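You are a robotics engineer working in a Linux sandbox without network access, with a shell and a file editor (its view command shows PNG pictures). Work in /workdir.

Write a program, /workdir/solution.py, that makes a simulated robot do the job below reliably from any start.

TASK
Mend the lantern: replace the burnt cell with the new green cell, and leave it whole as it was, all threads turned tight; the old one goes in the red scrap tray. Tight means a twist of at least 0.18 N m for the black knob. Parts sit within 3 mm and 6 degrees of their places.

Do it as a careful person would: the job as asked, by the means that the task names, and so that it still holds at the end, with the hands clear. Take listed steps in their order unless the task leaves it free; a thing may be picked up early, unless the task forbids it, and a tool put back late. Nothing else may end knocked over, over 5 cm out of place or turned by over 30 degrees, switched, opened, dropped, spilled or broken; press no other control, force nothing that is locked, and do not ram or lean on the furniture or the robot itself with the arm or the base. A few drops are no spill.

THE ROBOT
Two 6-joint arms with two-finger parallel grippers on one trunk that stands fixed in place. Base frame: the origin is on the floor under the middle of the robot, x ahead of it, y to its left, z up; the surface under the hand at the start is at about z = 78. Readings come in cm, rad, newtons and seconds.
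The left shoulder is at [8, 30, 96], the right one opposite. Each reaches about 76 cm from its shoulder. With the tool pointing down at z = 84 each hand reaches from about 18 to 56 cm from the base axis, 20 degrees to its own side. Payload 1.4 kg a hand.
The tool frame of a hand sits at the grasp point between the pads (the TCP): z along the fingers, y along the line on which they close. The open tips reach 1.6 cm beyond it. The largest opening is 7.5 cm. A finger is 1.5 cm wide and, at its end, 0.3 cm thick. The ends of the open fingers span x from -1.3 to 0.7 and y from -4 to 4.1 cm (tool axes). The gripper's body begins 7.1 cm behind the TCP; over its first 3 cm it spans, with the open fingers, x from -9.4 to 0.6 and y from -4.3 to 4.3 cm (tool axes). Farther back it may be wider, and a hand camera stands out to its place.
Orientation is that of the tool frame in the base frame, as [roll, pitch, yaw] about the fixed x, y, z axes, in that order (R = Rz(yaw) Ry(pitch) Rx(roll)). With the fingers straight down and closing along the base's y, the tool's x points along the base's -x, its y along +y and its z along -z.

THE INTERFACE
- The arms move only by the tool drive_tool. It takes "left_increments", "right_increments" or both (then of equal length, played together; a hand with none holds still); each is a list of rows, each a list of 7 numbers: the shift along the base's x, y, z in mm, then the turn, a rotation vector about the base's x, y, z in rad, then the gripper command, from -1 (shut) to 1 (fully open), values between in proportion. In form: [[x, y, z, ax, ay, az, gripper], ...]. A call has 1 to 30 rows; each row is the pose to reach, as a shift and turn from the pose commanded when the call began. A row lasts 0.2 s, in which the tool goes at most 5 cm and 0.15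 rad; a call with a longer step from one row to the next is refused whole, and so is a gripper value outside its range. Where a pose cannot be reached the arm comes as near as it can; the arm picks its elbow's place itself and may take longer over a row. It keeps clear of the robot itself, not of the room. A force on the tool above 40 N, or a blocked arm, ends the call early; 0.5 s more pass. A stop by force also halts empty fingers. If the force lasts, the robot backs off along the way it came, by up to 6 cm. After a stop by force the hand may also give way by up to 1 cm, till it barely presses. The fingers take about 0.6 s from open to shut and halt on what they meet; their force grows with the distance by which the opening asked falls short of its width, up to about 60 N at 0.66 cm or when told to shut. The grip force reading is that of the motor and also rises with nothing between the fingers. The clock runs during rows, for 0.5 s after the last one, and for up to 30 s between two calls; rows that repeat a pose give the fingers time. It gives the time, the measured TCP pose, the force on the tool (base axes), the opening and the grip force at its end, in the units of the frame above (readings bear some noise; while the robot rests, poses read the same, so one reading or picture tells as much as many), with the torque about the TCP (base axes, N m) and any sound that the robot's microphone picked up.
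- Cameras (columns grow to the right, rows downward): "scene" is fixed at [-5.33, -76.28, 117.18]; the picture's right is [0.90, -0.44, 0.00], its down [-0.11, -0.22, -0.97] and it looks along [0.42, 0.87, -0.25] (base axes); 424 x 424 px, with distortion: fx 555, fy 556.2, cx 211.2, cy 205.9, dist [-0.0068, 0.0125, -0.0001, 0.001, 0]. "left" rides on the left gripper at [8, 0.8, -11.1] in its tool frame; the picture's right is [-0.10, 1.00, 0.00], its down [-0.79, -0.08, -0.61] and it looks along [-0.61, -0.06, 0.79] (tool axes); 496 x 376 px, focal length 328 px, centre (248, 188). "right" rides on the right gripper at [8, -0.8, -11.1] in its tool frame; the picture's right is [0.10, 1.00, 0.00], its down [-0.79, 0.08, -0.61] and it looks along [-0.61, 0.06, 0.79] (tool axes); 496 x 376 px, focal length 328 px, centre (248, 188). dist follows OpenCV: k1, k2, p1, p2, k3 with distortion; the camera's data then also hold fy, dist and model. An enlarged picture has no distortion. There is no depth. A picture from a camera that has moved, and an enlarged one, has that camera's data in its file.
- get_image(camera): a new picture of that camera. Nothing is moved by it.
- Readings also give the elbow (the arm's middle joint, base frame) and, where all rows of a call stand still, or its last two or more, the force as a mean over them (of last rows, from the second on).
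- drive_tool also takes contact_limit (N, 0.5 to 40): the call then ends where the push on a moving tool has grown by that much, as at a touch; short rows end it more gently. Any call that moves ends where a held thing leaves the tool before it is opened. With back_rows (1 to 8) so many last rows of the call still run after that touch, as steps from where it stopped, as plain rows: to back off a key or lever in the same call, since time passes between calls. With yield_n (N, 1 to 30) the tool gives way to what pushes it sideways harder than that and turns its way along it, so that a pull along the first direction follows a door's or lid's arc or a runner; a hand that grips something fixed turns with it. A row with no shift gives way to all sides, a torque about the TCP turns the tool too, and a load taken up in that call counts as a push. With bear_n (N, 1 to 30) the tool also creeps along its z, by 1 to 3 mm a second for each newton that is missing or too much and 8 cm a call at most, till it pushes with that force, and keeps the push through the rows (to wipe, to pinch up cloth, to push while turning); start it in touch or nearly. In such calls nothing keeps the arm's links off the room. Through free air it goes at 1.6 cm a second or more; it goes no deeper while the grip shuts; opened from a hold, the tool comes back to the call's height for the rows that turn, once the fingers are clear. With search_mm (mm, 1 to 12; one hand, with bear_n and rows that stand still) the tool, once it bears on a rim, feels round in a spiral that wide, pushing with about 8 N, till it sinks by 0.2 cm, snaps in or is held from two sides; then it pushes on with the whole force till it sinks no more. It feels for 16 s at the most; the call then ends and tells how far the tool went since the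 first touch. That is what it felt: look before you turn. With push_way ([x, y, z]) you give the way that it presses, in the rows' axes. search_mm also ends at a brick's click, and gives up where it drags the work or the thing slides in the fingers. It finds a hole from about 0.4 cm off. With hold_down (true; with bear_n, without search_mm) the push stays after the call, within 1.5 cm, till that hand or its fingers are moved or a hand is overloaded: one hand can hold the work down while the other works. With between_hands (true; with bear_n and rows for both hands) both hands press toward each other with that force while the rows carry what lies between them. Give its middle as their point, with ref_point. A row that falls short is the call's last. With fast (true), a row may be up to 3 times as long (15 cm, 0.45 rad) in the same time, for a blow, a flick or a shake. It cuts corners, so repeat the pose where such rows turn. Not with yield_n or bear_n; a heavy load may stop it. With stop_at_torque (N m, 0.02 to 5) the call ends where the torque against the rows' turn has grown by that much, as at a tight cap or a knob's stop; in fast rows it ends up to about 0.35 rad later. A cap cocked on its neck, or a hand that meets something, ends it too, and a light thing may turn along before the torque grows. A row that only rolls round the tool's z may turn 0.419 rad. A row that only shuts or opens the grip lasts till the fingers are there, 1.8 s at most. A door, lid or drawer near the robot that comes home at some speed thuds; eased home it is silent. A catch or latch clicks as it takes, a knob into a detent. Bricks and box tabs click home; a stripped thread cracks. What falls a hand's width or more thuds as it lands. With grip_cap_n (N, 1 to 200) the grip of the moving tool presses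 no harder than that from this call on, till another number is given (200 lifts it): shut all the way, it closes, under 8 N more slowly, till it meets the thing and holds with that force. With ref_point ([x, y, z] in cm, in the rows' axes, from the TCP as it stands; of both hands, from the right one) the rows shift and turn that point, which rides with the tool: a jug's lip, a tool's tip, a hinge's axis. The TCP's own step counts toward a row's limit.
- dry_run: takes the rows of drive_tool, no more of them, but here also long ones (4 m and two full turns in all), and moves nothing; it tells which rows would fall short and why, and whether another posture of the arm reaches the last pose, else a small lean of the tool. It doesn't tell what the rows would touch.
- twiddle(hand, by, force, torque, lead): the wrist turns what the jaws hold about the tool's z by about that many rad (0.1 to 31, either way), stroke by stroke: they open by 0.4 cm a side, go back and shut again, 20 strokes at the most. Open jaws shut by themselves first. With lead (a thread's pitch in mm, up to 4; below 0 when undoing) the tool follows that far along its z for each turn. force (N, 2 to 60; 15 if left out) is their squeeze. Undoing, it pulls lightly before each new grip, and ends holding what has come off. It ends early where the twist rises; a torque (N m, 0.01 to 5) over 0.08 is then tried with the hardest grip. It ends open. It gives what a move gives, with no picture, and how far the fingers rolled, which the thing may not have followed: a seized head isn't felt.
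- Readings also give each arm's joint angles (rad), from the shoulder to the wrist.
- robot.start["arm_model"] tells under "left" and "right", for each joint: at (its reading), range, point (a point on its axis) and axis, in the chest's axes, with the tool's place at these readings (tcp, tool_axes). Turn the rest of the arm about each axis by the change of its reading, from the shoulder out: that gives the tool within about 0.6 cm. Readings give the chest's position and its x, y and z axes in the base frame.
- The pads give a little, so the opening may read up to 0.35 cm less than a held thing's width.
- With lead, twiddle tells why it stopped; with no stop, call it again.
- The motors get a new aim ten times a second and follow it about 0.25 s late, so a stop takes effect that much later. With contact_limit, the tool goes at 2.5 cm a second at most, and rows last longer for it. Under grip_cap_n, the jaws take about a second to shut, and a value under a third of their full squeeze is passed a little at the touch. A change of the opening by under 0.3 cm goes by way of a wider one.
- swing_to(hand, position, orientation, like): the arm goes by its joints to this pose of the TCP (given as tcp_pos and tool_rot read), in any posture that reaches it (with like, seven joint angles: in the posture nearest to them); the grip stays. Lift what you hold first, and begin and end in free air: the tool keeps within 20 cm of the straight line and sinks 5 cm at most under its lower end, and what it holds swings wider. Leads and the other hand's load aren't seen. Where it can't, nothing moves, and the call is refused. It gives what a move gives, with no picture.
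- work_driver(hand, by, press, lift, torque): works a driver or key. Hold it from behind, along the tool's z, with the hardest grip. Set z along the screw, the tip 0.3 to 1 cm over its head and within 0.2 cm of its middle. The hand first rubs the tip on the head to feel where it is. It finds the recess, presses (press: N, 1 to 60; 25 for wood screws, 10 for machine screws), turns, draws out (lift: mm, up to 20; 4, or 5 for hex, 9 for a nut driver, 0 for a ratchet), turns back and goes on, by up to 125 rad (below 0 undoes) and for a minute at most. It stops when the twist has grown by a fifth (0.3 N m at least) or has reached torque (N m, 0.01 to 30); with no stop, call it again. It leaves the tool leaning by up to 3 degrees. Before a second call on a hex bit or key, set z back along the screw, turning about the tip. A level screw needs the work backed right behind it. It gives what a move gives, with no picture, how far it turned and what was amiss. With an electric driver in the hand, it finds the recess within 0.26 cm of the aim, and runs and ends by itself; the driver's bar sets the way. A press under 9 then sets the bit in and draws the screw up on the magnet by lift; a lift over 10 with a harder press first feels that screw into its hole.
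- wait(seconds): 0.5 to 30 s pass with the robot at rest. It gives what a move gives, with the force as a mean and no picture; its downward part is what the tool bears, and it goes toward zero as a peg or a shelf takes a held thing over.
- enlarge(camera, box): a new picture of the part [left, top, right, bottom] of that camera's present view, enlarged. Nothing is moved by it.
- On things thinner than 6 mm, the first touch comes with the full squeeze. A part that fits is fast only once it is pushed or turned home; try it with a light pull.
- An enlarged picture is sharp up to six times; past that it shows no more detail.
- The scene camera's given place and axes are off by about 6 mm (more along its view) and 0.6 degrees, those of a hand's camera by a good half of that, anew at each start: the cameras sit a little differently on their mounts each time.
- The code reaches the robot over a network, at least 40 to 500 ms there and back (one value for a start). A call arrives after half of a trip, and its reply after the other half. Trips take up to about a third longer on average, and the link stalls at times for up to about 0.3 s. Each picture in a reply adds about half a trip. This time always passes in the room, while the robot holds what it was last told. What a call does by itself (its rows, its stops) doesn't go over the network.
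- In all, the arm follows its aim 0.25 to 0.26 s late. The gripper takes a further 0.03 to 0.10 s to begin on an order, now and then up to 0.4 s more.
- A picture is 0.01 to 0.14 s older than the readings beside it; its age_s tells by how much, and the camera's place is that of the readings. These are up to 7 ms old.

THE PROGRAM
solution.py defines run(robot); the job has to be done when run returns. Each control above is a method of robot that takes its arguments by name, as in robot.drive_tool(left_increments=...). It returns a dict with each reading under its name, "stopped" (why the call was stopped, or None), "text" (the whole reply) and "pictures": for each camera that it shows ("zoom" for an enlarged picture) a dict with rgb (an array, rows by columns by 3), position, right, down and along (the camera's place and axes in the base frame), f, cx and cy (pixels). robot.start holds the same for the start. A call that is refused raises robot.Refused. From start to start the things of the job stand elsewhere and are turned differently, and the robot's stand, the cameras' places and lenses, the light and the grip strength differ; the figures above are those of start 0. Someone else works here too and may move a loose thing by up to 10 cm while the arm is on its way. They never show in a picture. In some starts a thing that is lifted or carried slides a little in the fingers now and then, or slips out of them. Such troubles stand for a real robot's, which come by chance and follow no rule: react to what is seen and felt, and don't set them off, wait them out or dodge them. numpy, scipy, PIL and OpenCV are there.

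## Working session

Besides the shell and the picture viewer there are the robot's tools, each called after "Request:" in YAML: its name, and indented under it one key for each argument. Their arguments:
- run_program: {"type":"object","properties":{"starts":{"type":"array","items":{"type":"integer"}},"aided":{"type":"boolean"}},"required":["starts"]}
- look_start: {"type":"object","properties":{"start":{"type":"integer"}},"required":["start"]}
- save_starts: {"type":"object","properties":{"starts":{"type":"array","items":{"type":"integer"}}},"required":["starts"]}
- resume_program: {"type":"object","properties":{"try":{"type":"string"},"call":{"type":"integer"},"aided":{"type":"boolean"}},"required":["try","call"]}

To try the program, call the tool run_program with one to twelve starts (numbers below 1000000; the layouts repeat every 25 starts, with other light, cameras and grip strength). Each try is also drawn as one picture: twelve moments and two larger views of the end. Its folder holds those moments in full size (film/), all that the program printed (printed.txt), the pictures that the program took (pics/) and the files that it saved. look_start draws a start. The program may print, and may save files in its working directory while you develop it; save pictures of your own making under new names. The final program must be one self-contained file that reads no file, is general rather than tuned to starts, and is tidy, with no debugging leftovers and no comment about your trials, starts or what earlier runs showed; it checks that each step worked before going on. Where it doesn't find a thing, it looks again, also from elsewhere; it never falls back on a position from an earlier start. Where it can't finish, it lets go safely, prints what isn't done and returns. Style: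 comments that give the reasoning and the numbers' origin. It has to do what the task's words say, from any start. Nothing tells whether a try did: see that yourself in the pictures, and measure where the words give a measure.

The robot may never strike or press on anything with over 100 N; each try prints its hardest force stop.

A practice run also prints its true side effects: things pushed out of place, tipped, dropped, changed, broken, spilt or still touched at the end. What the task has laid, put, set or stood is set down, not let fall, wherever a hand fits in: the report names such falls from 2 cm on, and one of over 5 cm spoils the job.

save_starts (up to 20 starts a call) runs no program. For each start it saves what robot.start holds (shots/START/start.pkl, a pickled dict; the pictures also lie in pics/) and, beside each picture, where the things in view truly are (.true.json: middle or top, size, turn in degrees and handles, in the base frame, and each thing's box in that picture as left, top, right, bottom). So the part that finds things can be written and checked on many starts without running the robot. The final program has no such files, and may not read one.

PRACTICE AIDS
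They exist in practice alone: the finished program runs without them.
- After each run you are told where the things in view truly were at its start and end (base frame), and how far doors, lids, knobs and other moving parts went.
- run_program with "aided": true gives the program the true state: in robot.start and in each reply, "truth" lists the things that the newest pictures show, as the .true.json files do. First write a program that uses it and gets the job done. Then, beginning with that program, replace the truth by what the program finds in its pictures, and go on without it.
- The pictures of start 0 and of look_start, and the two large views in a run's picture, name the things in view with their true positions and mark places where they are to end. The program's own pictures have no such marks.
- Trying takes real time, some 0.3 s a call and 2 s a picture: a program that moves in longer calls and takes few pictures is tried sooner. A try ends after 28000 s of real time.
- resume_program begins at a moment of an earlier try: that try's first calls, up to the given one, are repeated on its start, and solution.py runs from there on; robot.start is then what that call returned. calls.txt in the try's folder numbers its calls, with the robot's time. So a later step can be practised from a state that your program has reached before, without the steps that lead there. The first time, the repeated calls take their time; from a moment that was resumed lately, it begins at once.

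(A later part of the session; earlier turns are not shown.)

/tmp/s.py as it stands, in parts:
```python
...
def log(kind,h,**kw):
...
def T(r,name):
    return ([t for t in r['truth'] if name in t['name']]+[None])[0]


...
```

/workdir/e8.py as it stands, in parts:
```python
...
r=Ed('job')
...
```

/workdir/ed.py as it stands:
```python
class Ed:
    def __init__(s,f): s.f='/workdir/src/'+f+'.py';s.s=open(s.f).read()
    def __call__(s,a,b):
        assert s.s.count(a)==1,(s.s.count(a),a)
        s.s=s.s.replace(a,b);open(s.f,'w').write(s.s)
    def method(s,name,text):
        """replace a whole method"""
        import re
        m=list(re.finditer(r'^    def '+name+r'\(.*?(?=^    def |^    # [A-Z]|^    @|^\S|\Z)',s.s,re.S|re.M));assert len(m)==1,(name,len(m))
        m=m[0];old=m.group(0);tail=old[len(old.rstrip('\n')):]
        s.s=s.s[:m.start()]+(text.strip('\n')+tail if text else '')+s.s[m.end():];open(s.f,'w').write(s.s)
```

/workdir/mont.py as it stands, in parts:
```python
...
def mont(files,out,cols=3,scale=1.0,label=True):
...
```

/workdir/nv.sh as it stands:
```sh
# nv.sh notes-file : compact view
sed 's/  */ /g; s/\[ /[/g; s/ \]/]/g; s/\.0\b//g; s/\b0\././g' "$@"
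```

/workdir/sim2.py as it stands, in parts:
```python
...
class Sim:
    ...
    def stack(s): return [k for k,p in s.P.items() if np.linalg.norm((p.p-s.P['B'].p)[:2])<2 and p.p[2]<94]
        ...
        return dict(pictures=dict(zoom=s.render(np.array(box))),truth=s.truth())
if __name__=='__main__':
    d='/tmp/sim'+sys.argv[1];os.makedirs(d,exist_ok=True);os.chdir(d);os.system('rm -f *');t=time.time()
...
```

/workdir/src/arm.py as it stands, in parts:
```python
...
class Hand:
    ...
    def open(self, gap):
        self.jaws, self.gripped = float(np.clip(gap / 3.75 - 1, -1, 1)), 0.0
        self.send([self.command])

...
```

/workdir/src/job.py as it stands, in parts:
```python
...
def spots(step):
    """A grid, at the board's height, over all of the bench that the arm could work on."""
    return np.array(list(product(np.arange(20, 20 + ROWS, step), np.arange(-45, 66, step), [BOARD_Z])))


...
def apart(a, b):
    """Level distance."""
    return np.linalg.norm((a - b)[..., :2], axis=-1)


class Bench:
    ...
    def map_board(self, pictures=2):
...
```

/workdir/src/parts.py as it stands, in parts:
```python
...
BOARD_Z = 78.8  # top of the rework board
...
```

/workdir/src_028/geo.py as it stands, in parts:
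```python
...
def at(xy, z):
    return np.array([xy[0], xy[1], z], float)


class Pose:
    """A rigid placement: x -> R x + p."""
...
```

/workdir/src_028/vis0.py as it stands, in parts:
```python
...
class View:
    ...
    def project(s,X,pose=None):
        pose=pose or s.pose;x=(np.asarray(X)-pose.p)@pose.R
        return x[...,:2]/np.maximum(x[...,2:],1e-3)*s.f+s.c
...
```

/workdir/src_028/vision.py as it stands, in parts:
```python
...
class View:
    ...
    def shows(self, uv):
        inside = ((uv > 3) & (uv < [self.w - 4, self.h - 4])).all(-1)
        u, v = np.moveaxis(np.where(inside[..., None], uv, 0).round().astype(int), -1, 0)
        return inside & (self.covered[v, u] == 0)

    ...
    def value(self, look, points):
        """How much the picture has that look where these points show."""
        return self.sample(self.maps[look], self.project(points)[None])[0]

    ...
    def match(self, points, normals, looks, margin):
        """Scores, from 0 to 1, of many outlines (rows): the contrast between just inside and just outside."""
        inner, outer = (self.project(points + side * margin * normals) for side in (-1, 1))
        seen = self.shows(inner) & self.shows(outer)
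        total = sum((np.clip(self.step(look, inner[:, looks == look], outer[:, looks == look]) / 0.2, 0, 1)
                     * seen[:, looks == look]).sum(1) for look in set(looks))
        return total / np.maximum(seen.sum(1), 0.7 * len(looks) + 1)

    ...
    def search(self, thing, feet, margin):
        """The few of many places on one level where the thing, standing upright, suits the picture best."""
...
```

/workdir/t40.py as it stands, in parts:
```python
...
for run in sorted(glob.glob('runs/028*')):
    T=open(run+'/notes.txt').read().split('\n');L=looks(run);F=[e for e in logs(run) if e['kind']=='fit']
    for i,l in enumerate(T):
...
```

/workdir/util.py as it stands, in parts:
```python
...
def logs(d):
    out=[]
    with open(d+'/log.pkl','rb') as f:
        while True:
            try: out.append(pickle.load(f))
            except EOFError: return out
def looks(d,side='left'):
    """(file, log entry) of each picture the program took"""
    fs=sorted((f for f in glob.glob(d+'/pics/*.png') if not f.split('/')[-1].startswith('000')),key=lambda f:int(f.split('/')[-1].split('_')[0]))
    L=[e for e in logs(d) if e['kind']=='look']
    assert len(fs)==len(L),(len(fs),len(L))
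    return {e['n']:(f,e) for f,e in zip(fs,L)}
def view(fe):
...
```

View /workdir/m.png

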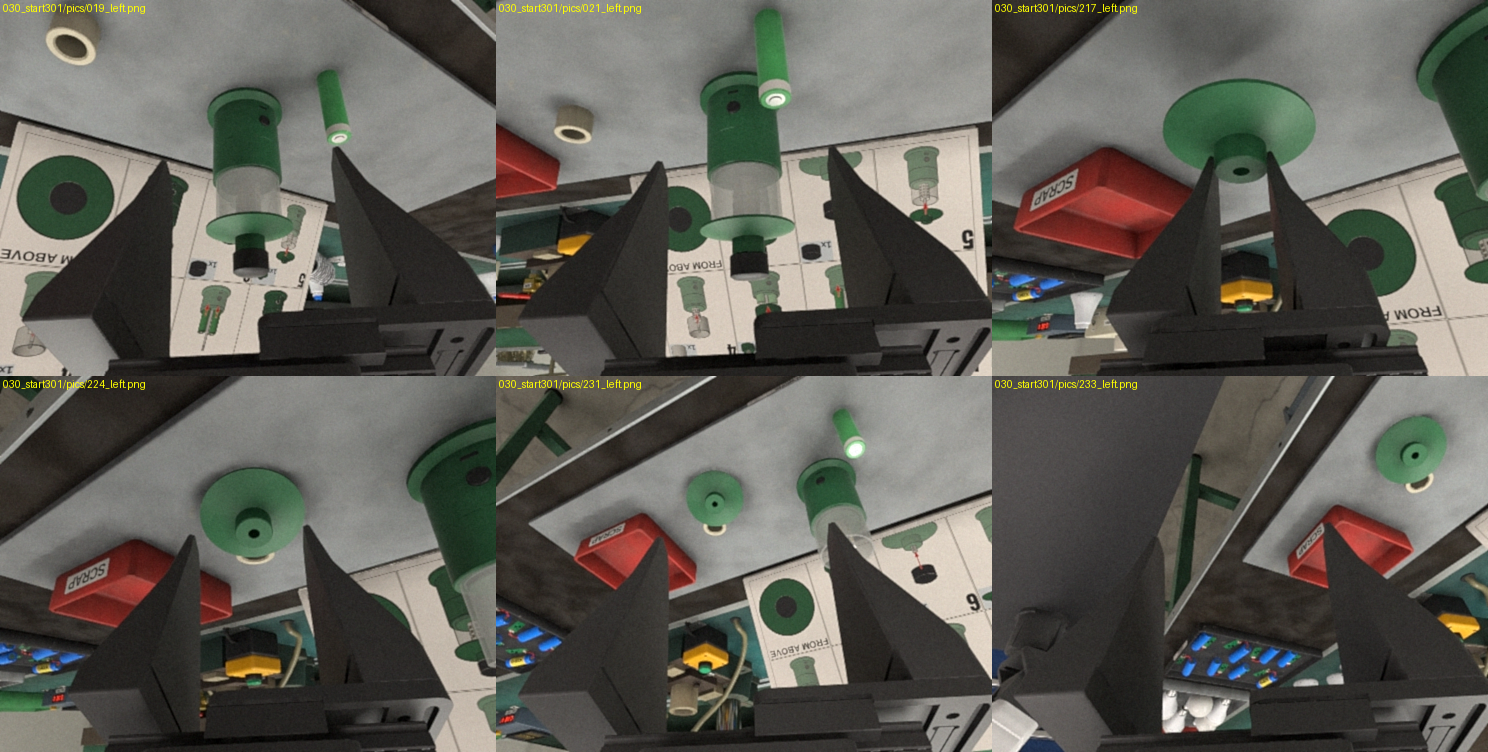

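```bash
cd /workdir; python3 - <<'EOF'
from util import *
import collections
C=collections.Counter()
for d in glob.glob('runs/02[4568]_*')+glob.glob('runs/030*'):
    try: L=logs(d)
    except Exception: continue
    s=set()
    for e in L:
        if e['kind']=='look' and e.get('truth'):
            for t in e['truth']: s.add(t['name'])
    C.update(s)
print(C)
EOF
sed -n 1,140p src/vision.py
```

```text
Counter({'lantern globe': 44, 'light tower': 44, 'lantern hat': 44, 'lantern body': 44, 'grey rework board': 44, 'lantern leaflet': 44, 'green cell': 44, 'driver board': 44, 'black knob': 44, 'red scrap tray': 44, 'battery': 44, 'burnt cell': 43, 'green press button': 35, 'battery lead': 34, 'battery tray': 17, 'empty housing': 13, 'thin nylon block': 10, 'fitted housing': 4, 'white housing': 1, 'light plate': 1, 'wired cell': 1, 'LED plate': 1})
from geo import *

# ------------------------------------------------------------------------------------------------
# Seeing. Everything that is handled is round, so it is modelled as a stack of cones, and its pose
# is found by laying the stack's outline on the edges in a picture.
# ------------------------------------------------------------------------------------------------

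# look: what tells its edge from the surroundings ("green", "dark", "any" contrast, or None for
# none); shaded: its edges also show against its own colour; bore: radius of an opening at its top.
Cone = namedtuple("Cone", "z0 z1 r0 r1 look shaded bore", defaults=(False, 0.0))
NEAR = 4  # px; so near to where an edge belongs, any contrast is taken for it


def lifted(cones, h):
    return [c._replace(z0=c.z0 + h, z1=c.z1 + h) for c in cones]


def looking(cones, look):
    return [c._replace(look=look) for c in cones]


class Thing:
    def __init__(self, name, cones, pose=None):
        self.name, self.cones, self.pose = name, cones, pose

    def placed(self, pose):
        return Thing(self.name, self.cones, pose)

    def swollen(self, by):
        cones = [Cone(c.z0 - by, c.z1 + by, c.r0 + by, c.r1 + by, c.look) for c in self.cones]
        return Thing(self.name, cones, self.pose)

    @property
    def height(self):
        return max(c.z1 for c in self.cones)

    @property
    def radius(self):
        return max(max(c.r0, c.r1) for c in self.cones)

    def distance(self, points):
        """How far points are from it, with each cone taken for a cylinder."""
        x = self.pose.inv()(points)
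        out, z = np.hypot(x[:, 0], x[:, 1]), x[:, 2]
        return np.min([np.hypot(np.maximum(out - max(c.r0, c.r1), 0), z - z.clip(c.z0, c.z1)) for c in self.cones], 0)

    def hides(self, eye, points, look=None):
        """Which lines of sight pass through it (through its cones of one look, if that is given)."""
        inverse = self.pose.inv()
        o = inverse(eye)
        d = inverse(points) - o
        dz = np.where(np.abs(d[:, 2]) < 1e-6, 1e-6, d[:, 2])
        hidden = np.zeros(len(points), bool)
        for c in self.cones:
            if look and c.look != look:
                continue
            t0, t1 = (c.z0 - o[2]) / dz, (c.z1 - o[2]) / dz
            near, far = np.maximum(np.minimum(t0, t1), 0), np.minimum(np.maximum(t0, t1), 1)
            # A t^2 + 2 B t + C is negative where the line is inside the cone.
            taper = (c.r1 - c.r0) / (c.z1 - c.z0)
            r, dr = c.r0 + taper * (o[2] - c.z0), taper * d[:, 2]
            A, B, C = (d[:, :2] ** 2).sum(1) - dr ** 2, d[:, :2] @ o[:2] - r * dr, o[:2] @ o[:2] - r ** 2
            deepest = np.clip(-B / np.where(np.abs(A) < 1e-9, 1e-9, A), near, np.maximum(near, far))
            inside = np.min([A * t * t + 2 * B * t + C for t in (near, far, deepest)], 0) < 0
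            hidden |= (near < far) & inside & (np.hypot(*(o[:2] + t1[:, None] * d[:, :2]).T) >= c.bore)
        return hidden

    def outline(self, eye, others=(), shading=False, step=0.2):
        """Points of its outline as seen from the eye, their outward normals, and their looks."""
        o = self.pose.inv()(eye)
        rows, owners = [], []
        for c in self.cones:
            if c.look is None:
                continue
            for r, z in ((c.r0, c.z0), (c.r1, c.z1)):
                a = np.linspace(0, 2 * np.pi, max(16, int(2 * np.pi * r / step)), endpoint=False)
                out = np.c_[np.cos(a), np.sin(a), 0 * a]
                rows.append(np.c_[out * r + UP * z, np.cross(UP, out), out])
            grazing = (c.r0 + (c.r1 - c.r0) * (o[2] - c.z0) / (c.z1 - c.z0)) / np.hypot(*o[:2])
            n = int((c.z1 - c.z0) / step)
            for side in (-1, 1) if abs(grazing) < 1 and n else ():
                a = np.arctan2(o[1], o[0]) + side * np.arccos(grazing)
                out = np.array([np.cos(a), np.sin(a), 0])
                low, high = out * c.r0 + UP * c.z0, out * c.r1 + UP * c.z1
                line = low + np.outer((np.arange(n) + 0.5) / n, high - low)
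                rows.append(np.c_[line, np.tile(np.r_[unit(high - low), out], (n, 1))])
            owners += [c] * (sum(map(len, rows)) - len(owners))
        rows, looks = np.vstack(rows), np.array([c.look for c in owners])
        points, along, out = self.pose(rows[:, :3]), rows[:, 3:6] @ self.pose.R.T, rows[:, 6:] @ self.pose.R.T
        normals = np.cross(points - eye, along)
        normals *= (np.sign((normals * out).sum(1) + 1e-12) / np.linalg.norm(normals, axis=1))[:, None]
        # An edge shows if nothing stands before it; before its own colour it shows by shading only.
        keep, inner = np.ones(len(points), bool), np.zeros(len(points), bool)
        behind = eye + 3 * (points + 0.1 * normals - eye)
        for thing in (self, *others):
            keep &= ~thing.hides(eye, points + 0.02 * normals)
            for look in set(looks):
                inner |= (looks == look) & thing.hides(eye, behind, look)
        keep &= ~inner | [shading and c.shaded for c in owners]
        return points[keep], normals[keep], np.where(inner, "shade", looks)[keep]


class View:
    """A picture with its camera; pose is where the camera is believed to be, read where it is told to be."""

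    def __init__(self, picture):
        u, _, v = np.linalg.svd(np.array([picture["right"], picture["down"], picture["along"]], float).T)
        self.pose = self.read = Pose(picture["position"], u @ v)
        self.f = np.array([picture["f"], picture.get("fy", picture["f"])], float)
        self.centre = np.array([picture["cx"], picture["cy"]]) - 0.5  # counted from a pixel's middle
        self.rgb = np.asarray(picture["rgb"], np.float32)
        self.h, self.w = self.rgb.shape[:2]
        if "dist" in picture:
            lens = np.vstack([np.c_[np.diag(self.f), self.centre], [0, 0, 1]])
            self.rgb = cv2.undistort(self.rgb, lens, np.array(picture["dist"], float))
        self.covered = np.zeros((self.h, self.w), np.uint8)  # by the gripper itself
        self.sharp = cv2.GaussianBlur(self.rgb, (0, 0), 0.5)
        # Ratios and logarithms, so that the light's strength drops out; the added constants keep
        # the grain of dark pixels down. A clear edge is a step of 0.2 to 0.5 in any of them.
        soft = cv2.GaussianBlur(self.rgb, (0, 0), 0.8)
        r, g, b = np.moveaxis(soft, 2, 0)
        light = soft.mean(2) + 15
        self.maps = {"green": (g - (r + b) / 2) / light, "red": (r - np.maximum(g, b) - np.abs(g - b)) / light,
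                     "dark": -0.45 * np.log(soft.max(2) + 12), "any": 0.3 * np.log(soft + 12)}

    def project(self, points, pose=None):
        pose = pose or self.pose
        x = (np.asarray(points) - pose.p) @ pose.R
        return x[..., :2] / np.maximum(x[..., 2:], 1e-3) * self.f + self.centre

    def ray(self, uv):
        return np.concatenate([(uv - self.centre) / self.f, np.ones(uv.shape[:-1] + (1,))], -1) @ self.pose.R.T

    def shows(self, uv):
        inside = ((uv > 3) & (uv < [self.w - 4, self.h - 4])).all(-1)
        u, v = np.moveaxis(np.where(inside[..., None], uv, 0).round().astype(int), -1, 0)
        return inside & (self.covered[v, u] == 0)

    def sample(self, image, uv):
        uv = np.clip(uv, -1, 1e4).astype(np.float32)
```

```bash
cd /workdir; cat > t42.py <<'EOF'
from util import *
from job import *
import re
def steps(run):
    return {int(m[1]):int(m[2]) for m in re.finditer(r'^STEP (\d+).*? call (\d+)',open(run+'/notes.txt').read(),re.M)}
def top(v,c,s=6):
    X,Y=np.meshgrid(c[0]+np.arange(16,-16,-1/s),c[1]+np.arange(40,-34,-1/s),indexing='ij')
    uv=v.project(np.stack([X,Y,0*X+BOARD_Z],-1))
    im=cv2.remap(v.rgb,uv[...,0].astype('f4'),uv[...,1].astype('f4'),1)*v.shows(uv)[...,None]
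    return np.clip(im*1.2,0,255).astype(np.uint8)
if __name__=='__main__':
    ims=[];seen=set()
    for run in sorted(glob.glob('runs/02[45]_*'),key=lambda r:int(r.split('start')[1])%25):
        k=int(run.split('start')[1])%25
        S=steps(run);L=looks(run);ns=[n for n in L if n<=S[2]][-2:]
        B=[e for e in logs(run) if e['kind']=='fit' and e['n']<=S[2]][-1]['found'][0]
        a,b=(top(view(L[n]),B,5) for n in ns)
        im=np.where(b.any(2)[...,None],b,a).copy();cv2.putText(im,str(k),(3,15),0,.5,(255,255,0));ims.append(im)
    mont(ims,'m.png',4)
EOF
python3 t42.py
```

```text
(no output)
```

View /workdir/m.png

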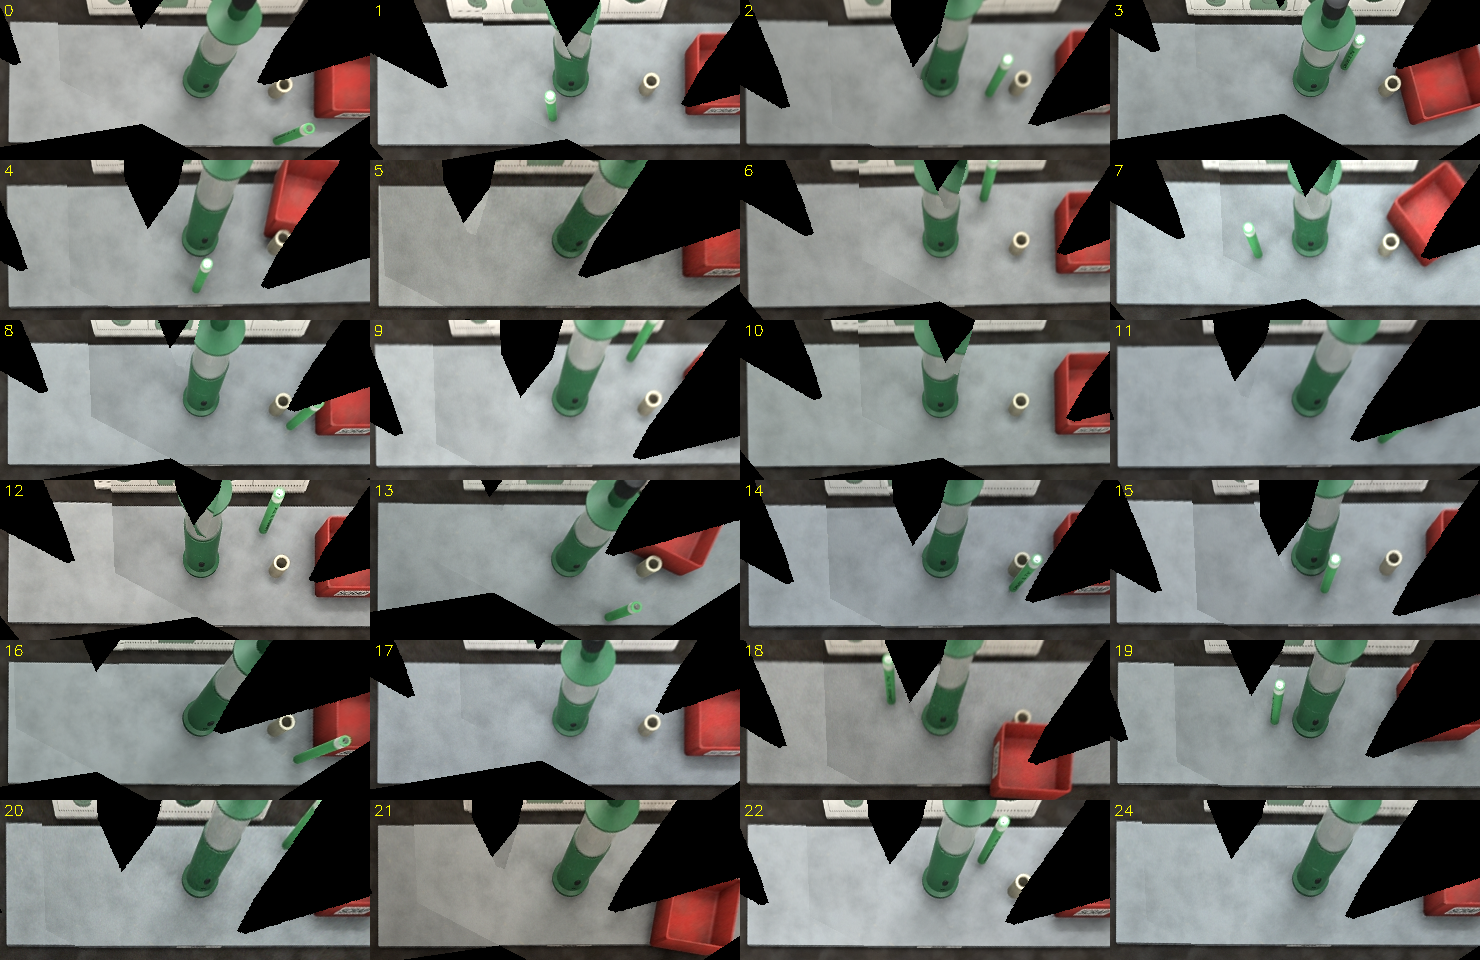

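```bash
cd /workdir; cat > t43.py <<'EOF'
from t42 import *
import types
def cases():
    for run in sorted(glob.glob('runs/02[4568]_*')+glob.glob('runs/03[0-9]_*')):
        try: S=steps(run);L=looks(run)
        except Exception as e: continue
        if 4 not in S: continue
        F=[e for e in logs(run) if e['kind']=='fit' and e['name']=='lantern']
        home=[e for e in F if e['n']<=S[2]][-1]['found'][0]
        for k in (2,4) if S[4]>S[3] else (2,):
            ns=[n for n in L if n<=S[k]][-2:];B=[e for e in F if e['n']<=S[k]][-1]['found'][0]
            yield run[5:8]+'_'+run.split('start')[1]+'/%d'%k,[view(L[n]) for n in ns],home,B
def mapped(views,home,B):
    j=Bench.__new__(Bench);j.bare=np.zeros(len(spots(1)),bool);j.body=Pose(B)
    Bench.home=property(lambda s:Pose(at(home,BOARD_Z)));j.lookouts=lambda f:iter(views)
    j.map_board();return j.bare
if __name__=='__main__':
    out=[];ims=[]
    for name,views,home,B in cases():
        bare=mapped(views,home,B);near=apart(spots(1),home+[-3,-15.5,0])<3
        out.append((int((~bare[near]).sum()),int(bare.sum()),name))
        if out[-1][0]<6 and len(ims)<12:
            a,b=(top(v,home,8) for v in views);im=np.where(b.any(2)[...,None],b,a).copy()
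            for p in spots(1)[~bare]: cv2.circle(im,(int((home[1]+40-p[1])*8),int((home[0]+16-p[0])*8)),1,(255,0,255),-1)
            cv2.putText(im,name,(3,15),0,.5,(255,255,0));ims.append(im[:,200:])
    print(len(out),sorted(out)[:30],np.percentile([o[1] for o in out],[0,10,50]))
    if ims: mont(ims,'m.png',4)
EOF
python3 t43.py
```

```text
69 [(0, 1322, '024_165/2'), (0, 1401, '030_301/2'), (0, 1407, '028_307/2'), (0, 1500, '028_301/2'), (1, 1290, '028_302/2'), (1, 1327, '025_192/2'), (1, 1615, '025_176/2'), (2, 1390, '025_182/2'), (2, 1391, '028_312/2'), (2, 1397, '030_310/2'), (2, 1413, '025_185/2'), (2, 1413, '028_306/2'), (2, 1420, '030_306/2'), (2, 1435, '025_181/2'), (3, 1230, '028_302/4'), (3, 1267, '024_165/4'), (3, 1358, '024_152/2'), (3, 1366, '025_187/2'), (4, 1220, '024_150/2'), (4, 1414, '025_183/2'), (6, 1111, '028_316/4'), (6, 1225, '024_155/4'), (6, 1228, '025_178/2'), (7, 1190, '025_191/2'), (7, 1216, '028_303/2'), (7, 1321, '024_159/2'), (8, 1153, '025_191/4'), (8, 1409, '030_308/2'), (9, 1257, '024_152/4'), (10, 1174, '028_316/2')] [1072.  1172.8 1300. ]
```

View /workdir/m.png

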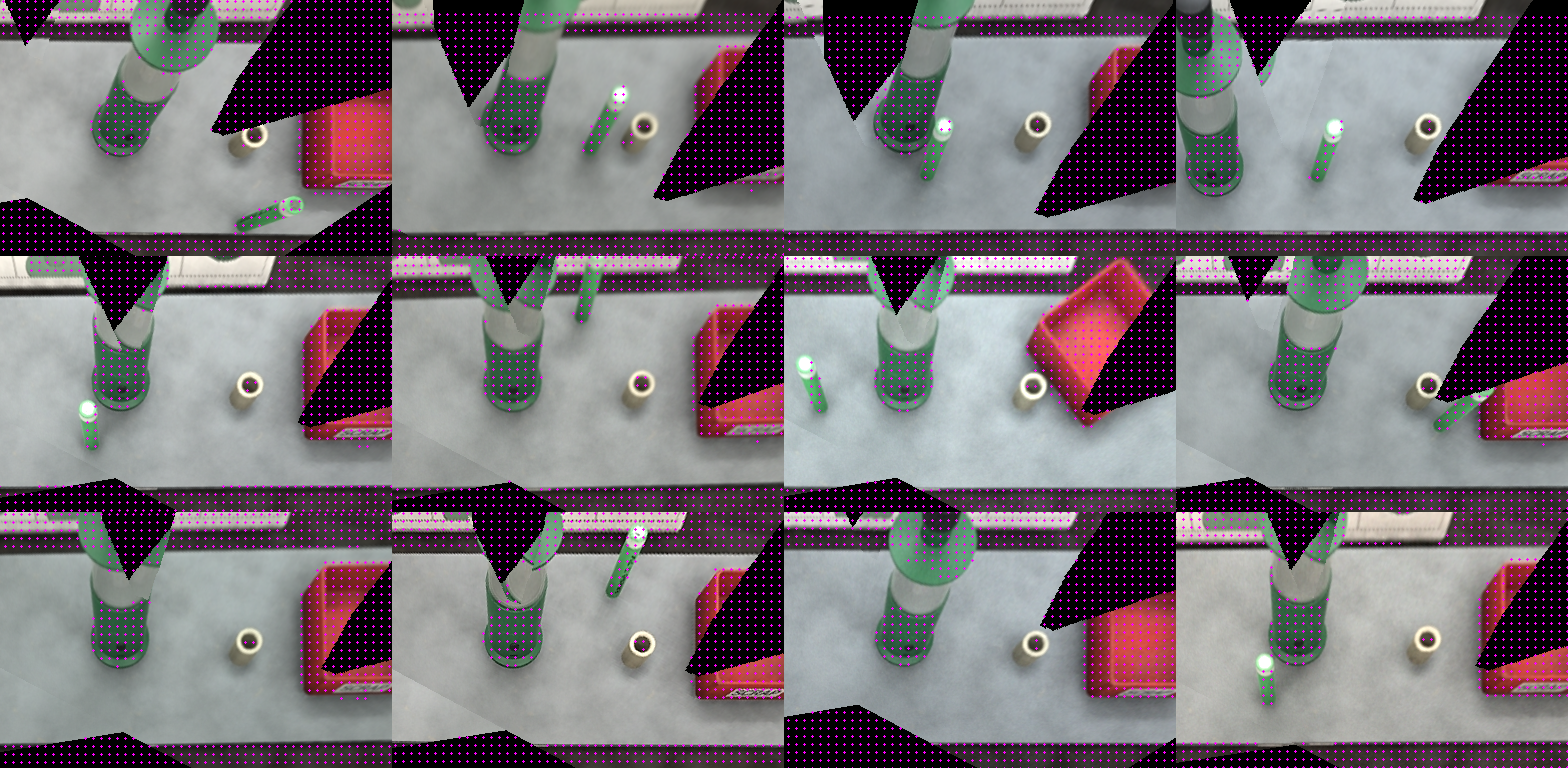

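```bash
cd /workdir; sed -n 140,175p src/vision.py; cat > t44.py <<'EOF'
from t43 import *
R=[]
for name,views,home,B in cases():
    for v in views:
        soft=cv2.GaussianBlur(v.rgb,(0,0),.8);r,g,b=np.moveaxis(soft,2,0);v.maps['y']=(r-b)/(soft.mean(2)+15)
        P=spots(1);sh=v.shows(v.project(P));near=sh&(np.abs(P-home)[:,:2]<[9,30]).all(1)
        if near.sum()<=150: continue
        y=v.value('y',P);y=y-np.median(y[near])
        free=sh&(np.abs(P[:,0]-home[0]+1)<8)&(P[:,1]-home[1]>12)&(P[:,1]-home[1]<34)&(apart(P,B)>16)
        gr=v.value('green',P);free&=np.abs(gr-np.median(gr[near]))<.06
        ring=(apart(P,home+[-3,-15,0])<2.2)
        R.append((np.percentile(np.abs(y[free]),99.5) if free.sum()>50 else np.nan,np.sort(y[ring])[-4] if sh[ring].all() else np.nan))
R=np.array(R);print(np.nanpercentile(R,[0,5,25,50,75,95,100],axis=0).T.round(3))
EOF
python3 t44.py
```

```text
        uv = np.clip(uv, -1, 1e4).astype(np.float32)
        return cv2.remap(image, uv[..., 0], uv[..., 1], cv2.INTER_LINEAR, borderMode=cv2.BORDER_REPLICATE)

    def value(self, look, points):
        """How much the picture has that look where these points show."""
        return self.sample(self.maps[look], self.project(points)[None])[0]

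    def step(self, look, inner, outer):
        """How much more the picture has that look at the inner than at the outer pixels."""
        image = self.maps["any" if look == "shade" else look]
        change = self.sample(image, inner) - self.sample(image, outer)
        return np.linalg.norm(change, axis=2) if image.ndim == 3 else change

    def edges(self, uv, normals, looks, reach):
        """Along each normal, how far off (px) the nearest clear edge of that look lies, and its strength."""
        shifts = np.arange(-reach - 1, reach + 1.01, 0.5)
        offsets, strength = np.zeros(len(uv)), np.zeros(len(uv))
        for look in set(looks):
            mine = looks == look
            n = normals[mine, None]
            lines = [uv[mine, None] + shifts[:, None] * n + aside * n[..., ::-1] * [1, -1] for aside in (-1.5, 0, 1.5)]
            steps, plain = (np.mean([self.step(kind, line - n, line + n) for line in lines], 0)
                            for kind in (look, "any"))
            if reach <= NEAR:
                steps = np.maximum(steps, plain / 2)
            best = np.argmax(np.minimum(steps, 0.25 + 0.2 * steps) * np.exp(-0.5 * (shifts / reach) ** 2), 1)
            # The maps aren't linear in the light and would shift the edge; the plain colours don't.
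            slope = np.linalg.norm(sum(self.sample(self.sharp, line - n) - self.sample(self.sharp, line + n)
                                       for line in lines), axis=2)
            peak = np.argmax(slope * (np.abs(shifts - shifts[best, None]) <= 1.5), 1).clip(1, len(shifts) - 2)
            rows = np.arange(len(peak))
            a, b, c = (slope[rows, peak + k] for k in (-1, 0, 1))
            offsets[mine] = shifts[peak] + 0.5 * np.clip((a - c) / np.minimum(2 * (a - 2 * b + c), -1e-6), -1, 1)
            strength[mine] = steps[rows, best]
        return offsets, strength

[[0.01 0.01 0.01 0.02 0.02 0.02 0.03]
 [0.11 0.12 0.17 0.18 0.19 0.2  1.21]]
```

```bash
cd /workdir; cat > t45.py <<'EOF'
import glob,re,numpy as np,collections
D=collections.defaultdict(list)
for f in glob.glob('runs/02[4568]_*/notes.txt')+glob.glob('runs/03*/notes.txt'):
    T=open(f).read().split('\n');what=None;part=None
    for i,l in enumerate(T):
        m=re.match(r'  > (set_down|insert|shift_lantern)',l)
        if m: what=m[1]+(' tray' if 'tray' in l else '')
        m=re.match(r'    fit \d+ (hat|knob|light tower|new cell|burnt cell) sp 0.7',l)
        if m: part=m[1]
        if l.startswith('  > lower'):
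            k=0
            while i+k+1<len(T) and T[i+k+1].startswith('      mv'): k+=1
            if not k: continue
            k=min(k,3);e=float(re.search(r'err \[([^\]]*)\]',T[i+k])[1].split()[2]);s=.5 if what=='shift_lantern' else .6
            D[what,part if what!='shift_lantern' else ''].append((e-s-.5*(k-1),f[5:17]))
for k,v in sorted(D.items()):
    a=np.array([x[0] for x in v]);print(k,len(a),np.percentile(a,[0,5,50,95,100]).round(2),[(round(x,2),n) for x,n in sorted(v)[-3:]])
EOF
python3 t45.py
```

```text
('insert', 'hat') 41 [-0.11 -0.11 -0.07  0.01  0.23] [(0.01, '024_start159'), (0.02, '024_start152'), (0.23, '025_start185')]
('insert', 'light tower') 41 [-0.19 -0.19 -0.14 -0.05  0.09] [(-0.05, '028_start302'), (-0.02, '028_start307'), (0.09, '028_start311')]
('insert', 'new cell') 41 [-0.22 -0.19 -0.13  0.02  0.06] [(0.02, '030_start305'), (0.02, '030_start310'), (0.06, '024_start165')]
('set_down', 'hat') 44 [-0.16 -0.09  0.    0.16  0.81] [(0.16, '030_start306'), (0.2, '028_start301'), (0.81, '030_start301')]
('set_down', 'knob') 45 [-0.11 -0.09  0.08  0.25  0.33] [(0.25, '028_start307'), (0.31, '025_start183'), (0.33, '030_start310')]
('set_down', 'light tower') 43 [-0.17 -0.11  0.01  0.1   0.12] [(0.1, '028_start302'), (0.12, '025_start182'), (0.12, '030_start308')]
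('set_down', 'new cell') 5 [-0.16 -0.15 -0.02  0.04  0.05] [(-0.02, '024_start155'), (-0.01, '024_start170'), (0.05, '028_start320')]
('set_down tray', 'burnt cell') 43 [-0.22 -0.12  0.14  0.39  0.44] [(0.39, '028_start302'), (0.4, '030_start310'), (0.44, '028_start306')]
('shift_lantern', '') 139 [-1.95 -1.82 -1.49 -1.36 -1.17] [(-1.31, '028_start320'), (-1.28, '024_start150'), (-1.17, '030_start314')]
```

```bash
cd /workdir; cat slips.py | cut -c1-200; grep -l "left the tool\|has left the fingers\|lost their hold" runs/0[012]*/notes.txt | grep -v 028_ | tr '\n' ' '; grep -h "left the tool\|slip" runs/0[012]*/notes.txt | grep -v inject | cut -c1-200 | head -20
```

```text
"""slides in the fingers (true part pose against the tool) and moves of things not held"""
from util import *
from vision import *
import re
for run in sorted(glob.glob('runs/'+sys.argv[1]+'_*')):
    out=[];last=None;name=None
    for l in open(run+'/notes.txt'):
        if l.startswith('  > take '): name=l.split()[2];last=None
        if 'let_go' in l or 'release' in l: last=None
        m=re.match(r'\s+= held \[(.*?)\] pitch (\S+)',l)
        if m:
            p=np.array(m[1].split(),float);a=float(m[2])
            if (last is not None and np.linalg.norm(p-last[0])>.22) or abs(a)>2.5: out.append(f"{name} d{np.linalg.norm(p-last[0]) if last else 0:.2f} p{a:.0f}")
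            last=(p,a)
        if 'left the tool' in l and 'TROUBLE' in l: out.append(f'{name} LEFT')
    pos={}
    for e in logs(run):
        if e['kind']!='look':continue
        for t in e['truth'] or []:
            if t['name'] in('red scrap tray','lantern leaflet','grey rework board') and 'centre' in t:
                c=np.array(t['centre'])
                if t['name'] in pos and np.linalg.norm(c-pos[t['name']])>.7: out.append(f"MOVED {t['name']} {c-pos[t['name']]} @{e['n']}")
                pos[t['name']]=c
    print(run[5:],'; '.join(out))
runs/017_start32/notes.txt runs/018_start57/notes.txt runs/018_start69/notes.txt runs/019_start81/notes.txt runs/019_start89/notes.txt runs/021_start125/notes.txt runs/021_start142/notes.txt runs/027_start300/notes.txt runs/027_start301/notes.txt runs/027_start303/notes.txt runs/027_start305/notes.txt runs/027_start307/notes.txt runs/027_start309/notes.txt runs/027_start312/notes.txt runs/027_start313/notes.txt runs/027_start316/notes.txt runs/027_start318/notes.txt runs/027_start320/notes.txt runs/027_start323/notes.txt    !! 164 stopped in row 8 (left hand): the held thing left the tool; the commanded pose is now the measured one ['stopped in row 8 (left hand): the held thing left the tool; the commanded pose is now
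 ## TROUBLE the arm was stopped: stopped in row 8 (left hand): the held thing left the tool; the commanded pose is now the measured one
   !! 205 stopped in row 12 (left hand): the held thing left the tool; the commanded pose is now the measured one ['stopped in row 12 (left hand): the held thing left the tool; the commanded pose is n
 ## TROUBLE the arm was stopped: stopped in row 12 (left hand): the held thing left the tool; the commanded pose is now the measured one
   !! 250 stopped in row 11 (left hand): the held thing left the tool; the commanded pose is now the measured one ['stopped in row 11 (left hand): the held thing left the tool; the commanded pose is n
 ## TROUBLE the arm was stopped: stopped in row 11 (left hand): the held thing left the tool; the commanded pose is now the measured one
   !! 251 stopped in row 1 (left hand): the held thing left the tool; the commanded pose is now the measured one ['stopped in row 1 (left hand): the held thing left the tool; the commanded pose is now
 ## TROUBLE the arm was stopped: stopped in row 1 (left hand): the held thing left the tool; the commanded pose is now the measured one
   !! 262 stopped in row 10 (left hand): the held thing left the tool; the commanded pose is now the measured one ['stopped in row 10 (left hand): the held thing left the tool; the commanded pose is n
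 ## TROUBLE the arm was stopped: stopped in row 10 (left hand): the held thing left the tool; the commanded pose is now the measured one
   !! 254 stopped in row 9 (left hand): the held thing left the tool; the commanded pose is now the measured one ['stopped in row 9 (left hand): the held thing left the tool; the commanded pose is now
 ## TROUBLE the arm was stopped: stopped in row 9 (left hand): the held thing left the tool; the commanded pose is now the measured one
   !! 327 stopped in row 9 (left hand): the held thing left the tool; the commanded pose is now the measured one ['stopped in row 9 (left hand): the held thing left the tool; the commanded pose is now
 ## TROUBLE the arm was stopped: stopped in row 9 (left hand): the held thing left the tool; the commanded pose is now the measured one
   !! 397 stopped in row 11 (left hand): the held thing left the tool; the commanded pose is now the measured one ['stopped in row 11 (left hand): the held thing left the tool; the commanded pose is n
 ## TROUBLE the arm was stopped: stopped in row 11 (left hand): the held thing left the tool; the commanded pose is now the measured one
   !! 245 stopped in row 9 (left hand): the held thing left the tool; the commanded pose is now the measured one ['stopped in row 9 (left hand): the held thing left the tool; the commanded pose is now
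 ## TROUBLE the arm was stopped: stopped in row 9 (left hand): the held thing left the tool; the commanded pose is now the measured one
   !! 283 stopped in row 8 (left hand): the held thing left the tool; the commanded pose is now the measured one ['stopped in row 8 (left hand): the held thing left the tool; the commanded pose is now
 ## TROUBLE the arm was stopped: stopped in row 8 (left hand): the held thing left the tool; the commanded pose is now the measured one
```

```bash
cd /workdir; for f in runs/017_start32 runs/018_start57 runs/018_start69 runs/019_start81 runs/019_start89 runs/021_start125 runs/021_start142; do echo "== $f"; grep -B4 -m1 "left the tool\|has left the fingers" $f/notes.txt | sh nv.sh | cut -c1-110;  grep -m1 -B30 "left the tool\|has left the fingers" $f/notes.txt | grep -E '> take|> shift|> set_down|> insert' | tail -1; done; grep -n "left the tool" runs/026_start204/calls.txt | head -3 | cut -c1-200; ls runs | cut -c1-3 | uniq -c | tr '\n' ' '
```

```text
== runs/017_start32
 mv 161 t 315.9 tip [42.55 24.39 12.72] err [-.05 -.01 -.14] [-.1 . .1] P 0 F [-4. 1. -2.] Tz 0 gap 4.9
 shut 15 2.3 15.4
 > lift
 mv 163 t 319.5 tip [42.79 24.38 13.44] err [.15 . -.11] [-. -.2 .] P 0 F [. -1. -4.] Tz -.03 gap 2.3
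 !! 164 stopped in row 8 (left hand): the held thing left the tool; the commanded pose is now the measured one
  > take hat 0 25
== runs/018_start57
 mv 292 t 534.5 tip [36.99 12.66 1.25] err [.06 .11 .01] [.1 -.1 .1] P 0 F [2. -. -1.] Tz .06 gap 7.47
 shut 20 5.92 18.9
 > lift
 mv 294 t 539.1 tip [34.31 14.03 5.31] err [.07 -.04 .05] [-.2 -.4 -.] P 0 F [4. -1. -.] Tz 0 gap 5.33
 ## TROUBLE the light tower has left the fingers
  > take light tower 0 30
== runs/018_start69
 mv 202 t 391.8 tip [37.63 13.26 6.12] err [.02 -.04 .02] [. .1 .] P 0 F [-5. 1. -.] Tz .09 gap 7.49
 shut 20 5.95 16.9
 > lift
 mv 204 t 394.9 tip [37.76 13.22 6.73] err [-.06 -. -.25] [.2 .3 -.] P 0 F [-1. -. -4.] Tz .01 gap 5.95
 !! 205 stopped in row 12 (left hand): the held thing left the tool; the commanded pose is now the measured on
  > take light tower 0 30
== runs/019_start81
 = rel head -92 || gc 51.7 16.2 82 y-13 | T 45.2 38.1 82.1 y-65 | G 45.2 38.2 83.7 y-65 | H 37 13.5 79.9 y-106
 mv 248 t 529.4 tip [51.12 16.92 5.27] err [.07 -.09 .01] [-.1 .2 -.1] P 0 F [-6. 1. -.] Tz .06 gap 4.32
 shut 20 1.72 15.7
 > lift
 !! 250 stopped in row 11 (left hand): the held thing left the tool; the commanded pose is now the measured on
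  > take new cell 0 30
== runs/019_start89
 mv 259 t 458.9 tip [36.92 21.13 5.82] err [-.04 -.05 .04] [.1 .2 -.2] P 0 F [-4. 2. -.] Tz .01 gap 4.3
 shut 20 1.71 18.7
 > lift
 mv 261 t 462.1 tip [37.13 21.15 6.55] err [.07 . -.14] [-.1 -.3 .] P 0 F [. -1. -3.] Tz -.03 gap 1.71
 !! 262 stopped in row 10 (left hand): the held thing left the tool; the commanded pose is now the measured on
  > take burnt cell 1.6 30
== runs/021_start125
 mv 288 t 492.8 tip [42.99 28.01 .87] err [.01 -.08 -.06] [-.1 . -.1] P 0 F [. . 3.] Tz -.02 gap 7.49
 shut 20 5.94 18.3
 > lift
 mv 290 t 497.6 tip [39.91 28.2 5.05] err [-.07 -.02 -.05] [. .1 .] P 0 F [6. . -1.] Tz -.01 gap 5.31
 ## TROUBLE the light tower has left the fingers
  > take light tower 0 30
== runs/021_start142
 = rel head -116 || gc 48.2 18.3 82 y-17 | gc 39.3 19.7 82.5 y159 | T 42 32.3 82.1 y-64 | G 42 32.3 83.7 y-64 
 mv 252 t 455.2 tip [48.51 17.64 5.13] err [.09 -. -.] [-.3 -.1 .] P 0 F [-5. 1. 1.] Tz .05 gap 4.3
 shut 20 1.75 16.5
 > lift
 !! 254 stopped in row 9 (left hand): the held thing left the tool; the commanded pose is now the measured one
  > take new cell 30 30
      1 002       1 004       1 005       1 006       1 007       1 008       1 009       4 010       4 012       4 013       2 014       3 015       6 016      12 017      12 018      12 019      12 020      12 021       1 022       1 023      12 024      12 025      12 026      12 027      12 028       1 029       8 030 
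```

```bash
cd /workdir; for f in runs/019_start81 runs/021_start142; do echo "== $f"; grep -A400 -m1 "left the tool" $f/notes.txt | grep -E '= rel|TROUBLE|STEP|> take' | sh nv.sh | sed 's/| T .*//' | cut -c1-110 | uniq | head -8; done; grep -c "INJECT drop new cell" runs/02[78]*/notes.txt runs/030*/notes.txt | grep -v ':0' | tr '\n' ' '; grep -h -A60 "INJECT drop new cell" runs/02[78]*/notes.txt runs/030*/notes.txt | grep -E 'INJECT drop new|= rel' | grep -A1 INJECT | sed 's/| T .*//' | sh nv.sh| cut -c1-100
```

```text
== runs/019_start81
 ## TROUBLE the arm was stopped: stopped in row 11 (left hand): the held thing left the tool; the commanded po
 ## TROUBLE the arm was stopped: stopped in row 1 (left hand): the held thing left the tool; the commanded pos
 > take_stock
 = rel head -92 || gc 48.6 16.5 82 y-20 | gc 44.1 25.4 82.5 y172 
 > take new cell 0 30
 = rel head -92 || gc 48.6 16.5 82 y-20 | gc 44.1 25.4 82.5 y172 
 = rel [-.25 -7.51 5.92] head -92 || gc 35.1 26.3 88 y-8 
 = rel [-.34 -4.41 5.86] head -92 || gc 38.2 26.1 88 y-8 t1 
== runs/021_start142
 ## TROUBLE the arm was stopped: stopped in row 9 (left hand): the held thing left the tool; the commanded pos
 > take_stock
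 = rel head -116 || gc 48 18.1 82 y-12 | gc 39.3 19.7 82.5 y159 
 > take new cell 45 30
 = rel head -116 || gc 48 18.1 82 y-12 | gc 39.3 19.7 82.5 y159 
 = rel [.2 -7.52 6.02] head -116 || gc 31 23.3 88.1 y-64 | gc 39.3 19.7 82.5 y159 
 = rel [.14 -4.61 5.69] head -116 || gc 33.6 22.1 87.8 y-64 t1 | gc 39.3 19.7 82.5 y159 
 = rel [.1 -1.56 5.53] head -116 || gc 36.4 20.9 87.7 y-64 t1 | gc 39.3 19.7 82.5 y159 
runs/027_start305/notes.txt:1 runs/027_start313/notes.txt:1 runs/027_start318/notes.txt:1 runs/028_start306/notes.txt:1 runs/028_start312/notes.txt:1 runs/028_start316/notes.txt:1 runs/028_start320/notes.txt:1 runs/030_start310/notes.txt:1 runs/030_start319/notes.txt:1  %% INJECT drop new cell board 3.6 unflagged
 = rel head -92 || gc 43.5 22.1 82.5 y172 
--
 %% INJECT drop new cell board 2.5 unflagged
 = rel head -130 || gc 26.1 3.3 82 y-70 | gc 39.8 9.2 82.5 y146 
--
 %% INJECT drop new cell board 3.6 unflagged
 = rel head -99 || gc 48.9 29.6 82 y-96 | gc 43.6 22.8 82.5 y169 
--
 %% INJECT drop new cell board 2.9 flagged
 = rel head -92 || gc 49.2 17 82 y-13 | gc 44.8 24.9 82.5 y172 
--
 %% INJECT drop new cell board 3.1 flagged
 = rel head -99 || gc 47.7 13.4 82 y-73 | gc 45.2 24.9 82.5 y171 
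--
 %% INJECT drop new cell board 1.6 flagged
 = rel head -111 || gc 35.2 -14.1 82 y-73 | gc 39.4 10.2 82.5 y151 
--
 %% INJECT drop new cell board 1.8 flagged
 = rel [2.03 -8.41 12.49] head -104 || gc 33.5 28.9 94.4 y47 t4 
--
 %% INJECT drop new cell board 2.4 unflagged
 = rel head -97 || gc 50.9 21.8 82 y166 | gc 44.8 24.9 82.5 y173 
--
 %% INJECT drop new cell board 2.6 unflagged
 = rel head -96 || gc 43 22.7 79.7 y-84 t90 | gc 42.7 17.2 82.5 y160 
```

```bash
cd /workdir; cat > e18.py <<'EOF'
from ed import Ed
v=Ed('vision')
v('''                     "dark": -0.45 * np.log(soft.max(2) + 12), "any": 0.3 * np.log(soft + 12)}''','''                     "warm": (r - b) / light, "dark": -0.45 * np.log(soft.max(2) + 12), "any": 0.3 * np.log(soft + 12)}''')
r=Ed('job')
r('''            green, red, dark = (values - np.median(values[near]) for values in
                                (view.value(look, places) for look in ("green", "red", "dark")))
            self.bare |= shown & (np.abs(green) < 0.06) & (np.abs(red) < 0.08) & (dark < 0.22)''','''            green, warm, dark = (values - np.median(values[near]) for values in
                                 (view.value(look, places) for look in ("green", "warm", "dark")))
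            # The board's own tint varies by 0.03; the beige ring on it is warmer by 0.11 or more.
            self.bare |= shown & (np.abs(green) < 0.06) & (np.abs(warm) < 0.06) & (dark < 0.22)''')
r('''            if above > 1.2:
''','''            if above > 0.7:  # heights are known to 0.45
''')
EOF
python3 e18.py; sed -i 's/if out\[-1\]\[0\]<6 and/if out[-1][0]<12 and/' t43.py; python3 t43.py; grep -A1 '> lower' runs/030*/notes.txt runs/028*/notes.txt -h | grep -c . ; python3 - <<'EOF'
import glob,re,numpy as np
A=[]
for f in glob.glob('runs/02[458]_*/notes.txt')+glob.glob('runs/03*/notes.txt'):
    T=open(f).read().split('\n')
    for i,l in enumerate(T):
        if l.startswith('  > lower') and '0.5' in l and T[i+1].startswith('      mv'): A.append(float(re.search(r'err \[([^\]]*)\]',T[i+1])[1].split()[2])-.5)
print(len(A),np.percentile(A,[0,5,50,95,100]))
EOF
```

```text
69 [(7, 1307, '024_165/2'), (7, 1387, '030_310/2'), (8, 1389, '030_301/2'), (8, 1397, '028_301/2'), (9, 1348, '024_152/2'), (9, 1390, '028_307/2'), (9, 1401, '028_306/2'), (9, 1409, '030_306/2'), (9, 1429, '025_181/2'), (10, 1183, '025_191/2'), (10, 1278, '028_302/2'), (10, 1380, '028_312/2'), (10, 1391, '025_176/2'), (10, 1399, '025_185/2'), (11, 1149, '025_191/4'), (11, 1311, '025_192/2'), (12, 1124, '028_316/4'), (12, 1213, '024_150/2'), (12, 1357, '025_187/2'), (12, 1373, '025_182/2'), (12, 1402, '025_183/2'), (13, 1170, '028_316/2'), (13, 1218, '025_178/2'), (14, 1195, '025_188/2'), (14, 1211, '028_303/2'), (15, 1159, '024_155/4'), (15, 1218, '028_302/4'), (16, 1156, '030_305/4'), (17, 1244, '024_165/4'), (17, 1282, '028_304/2')] [1068.  1161.4 1282. ]
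569
139 [-0.34  -0.261  0.01   0.16   0.3  ]
```

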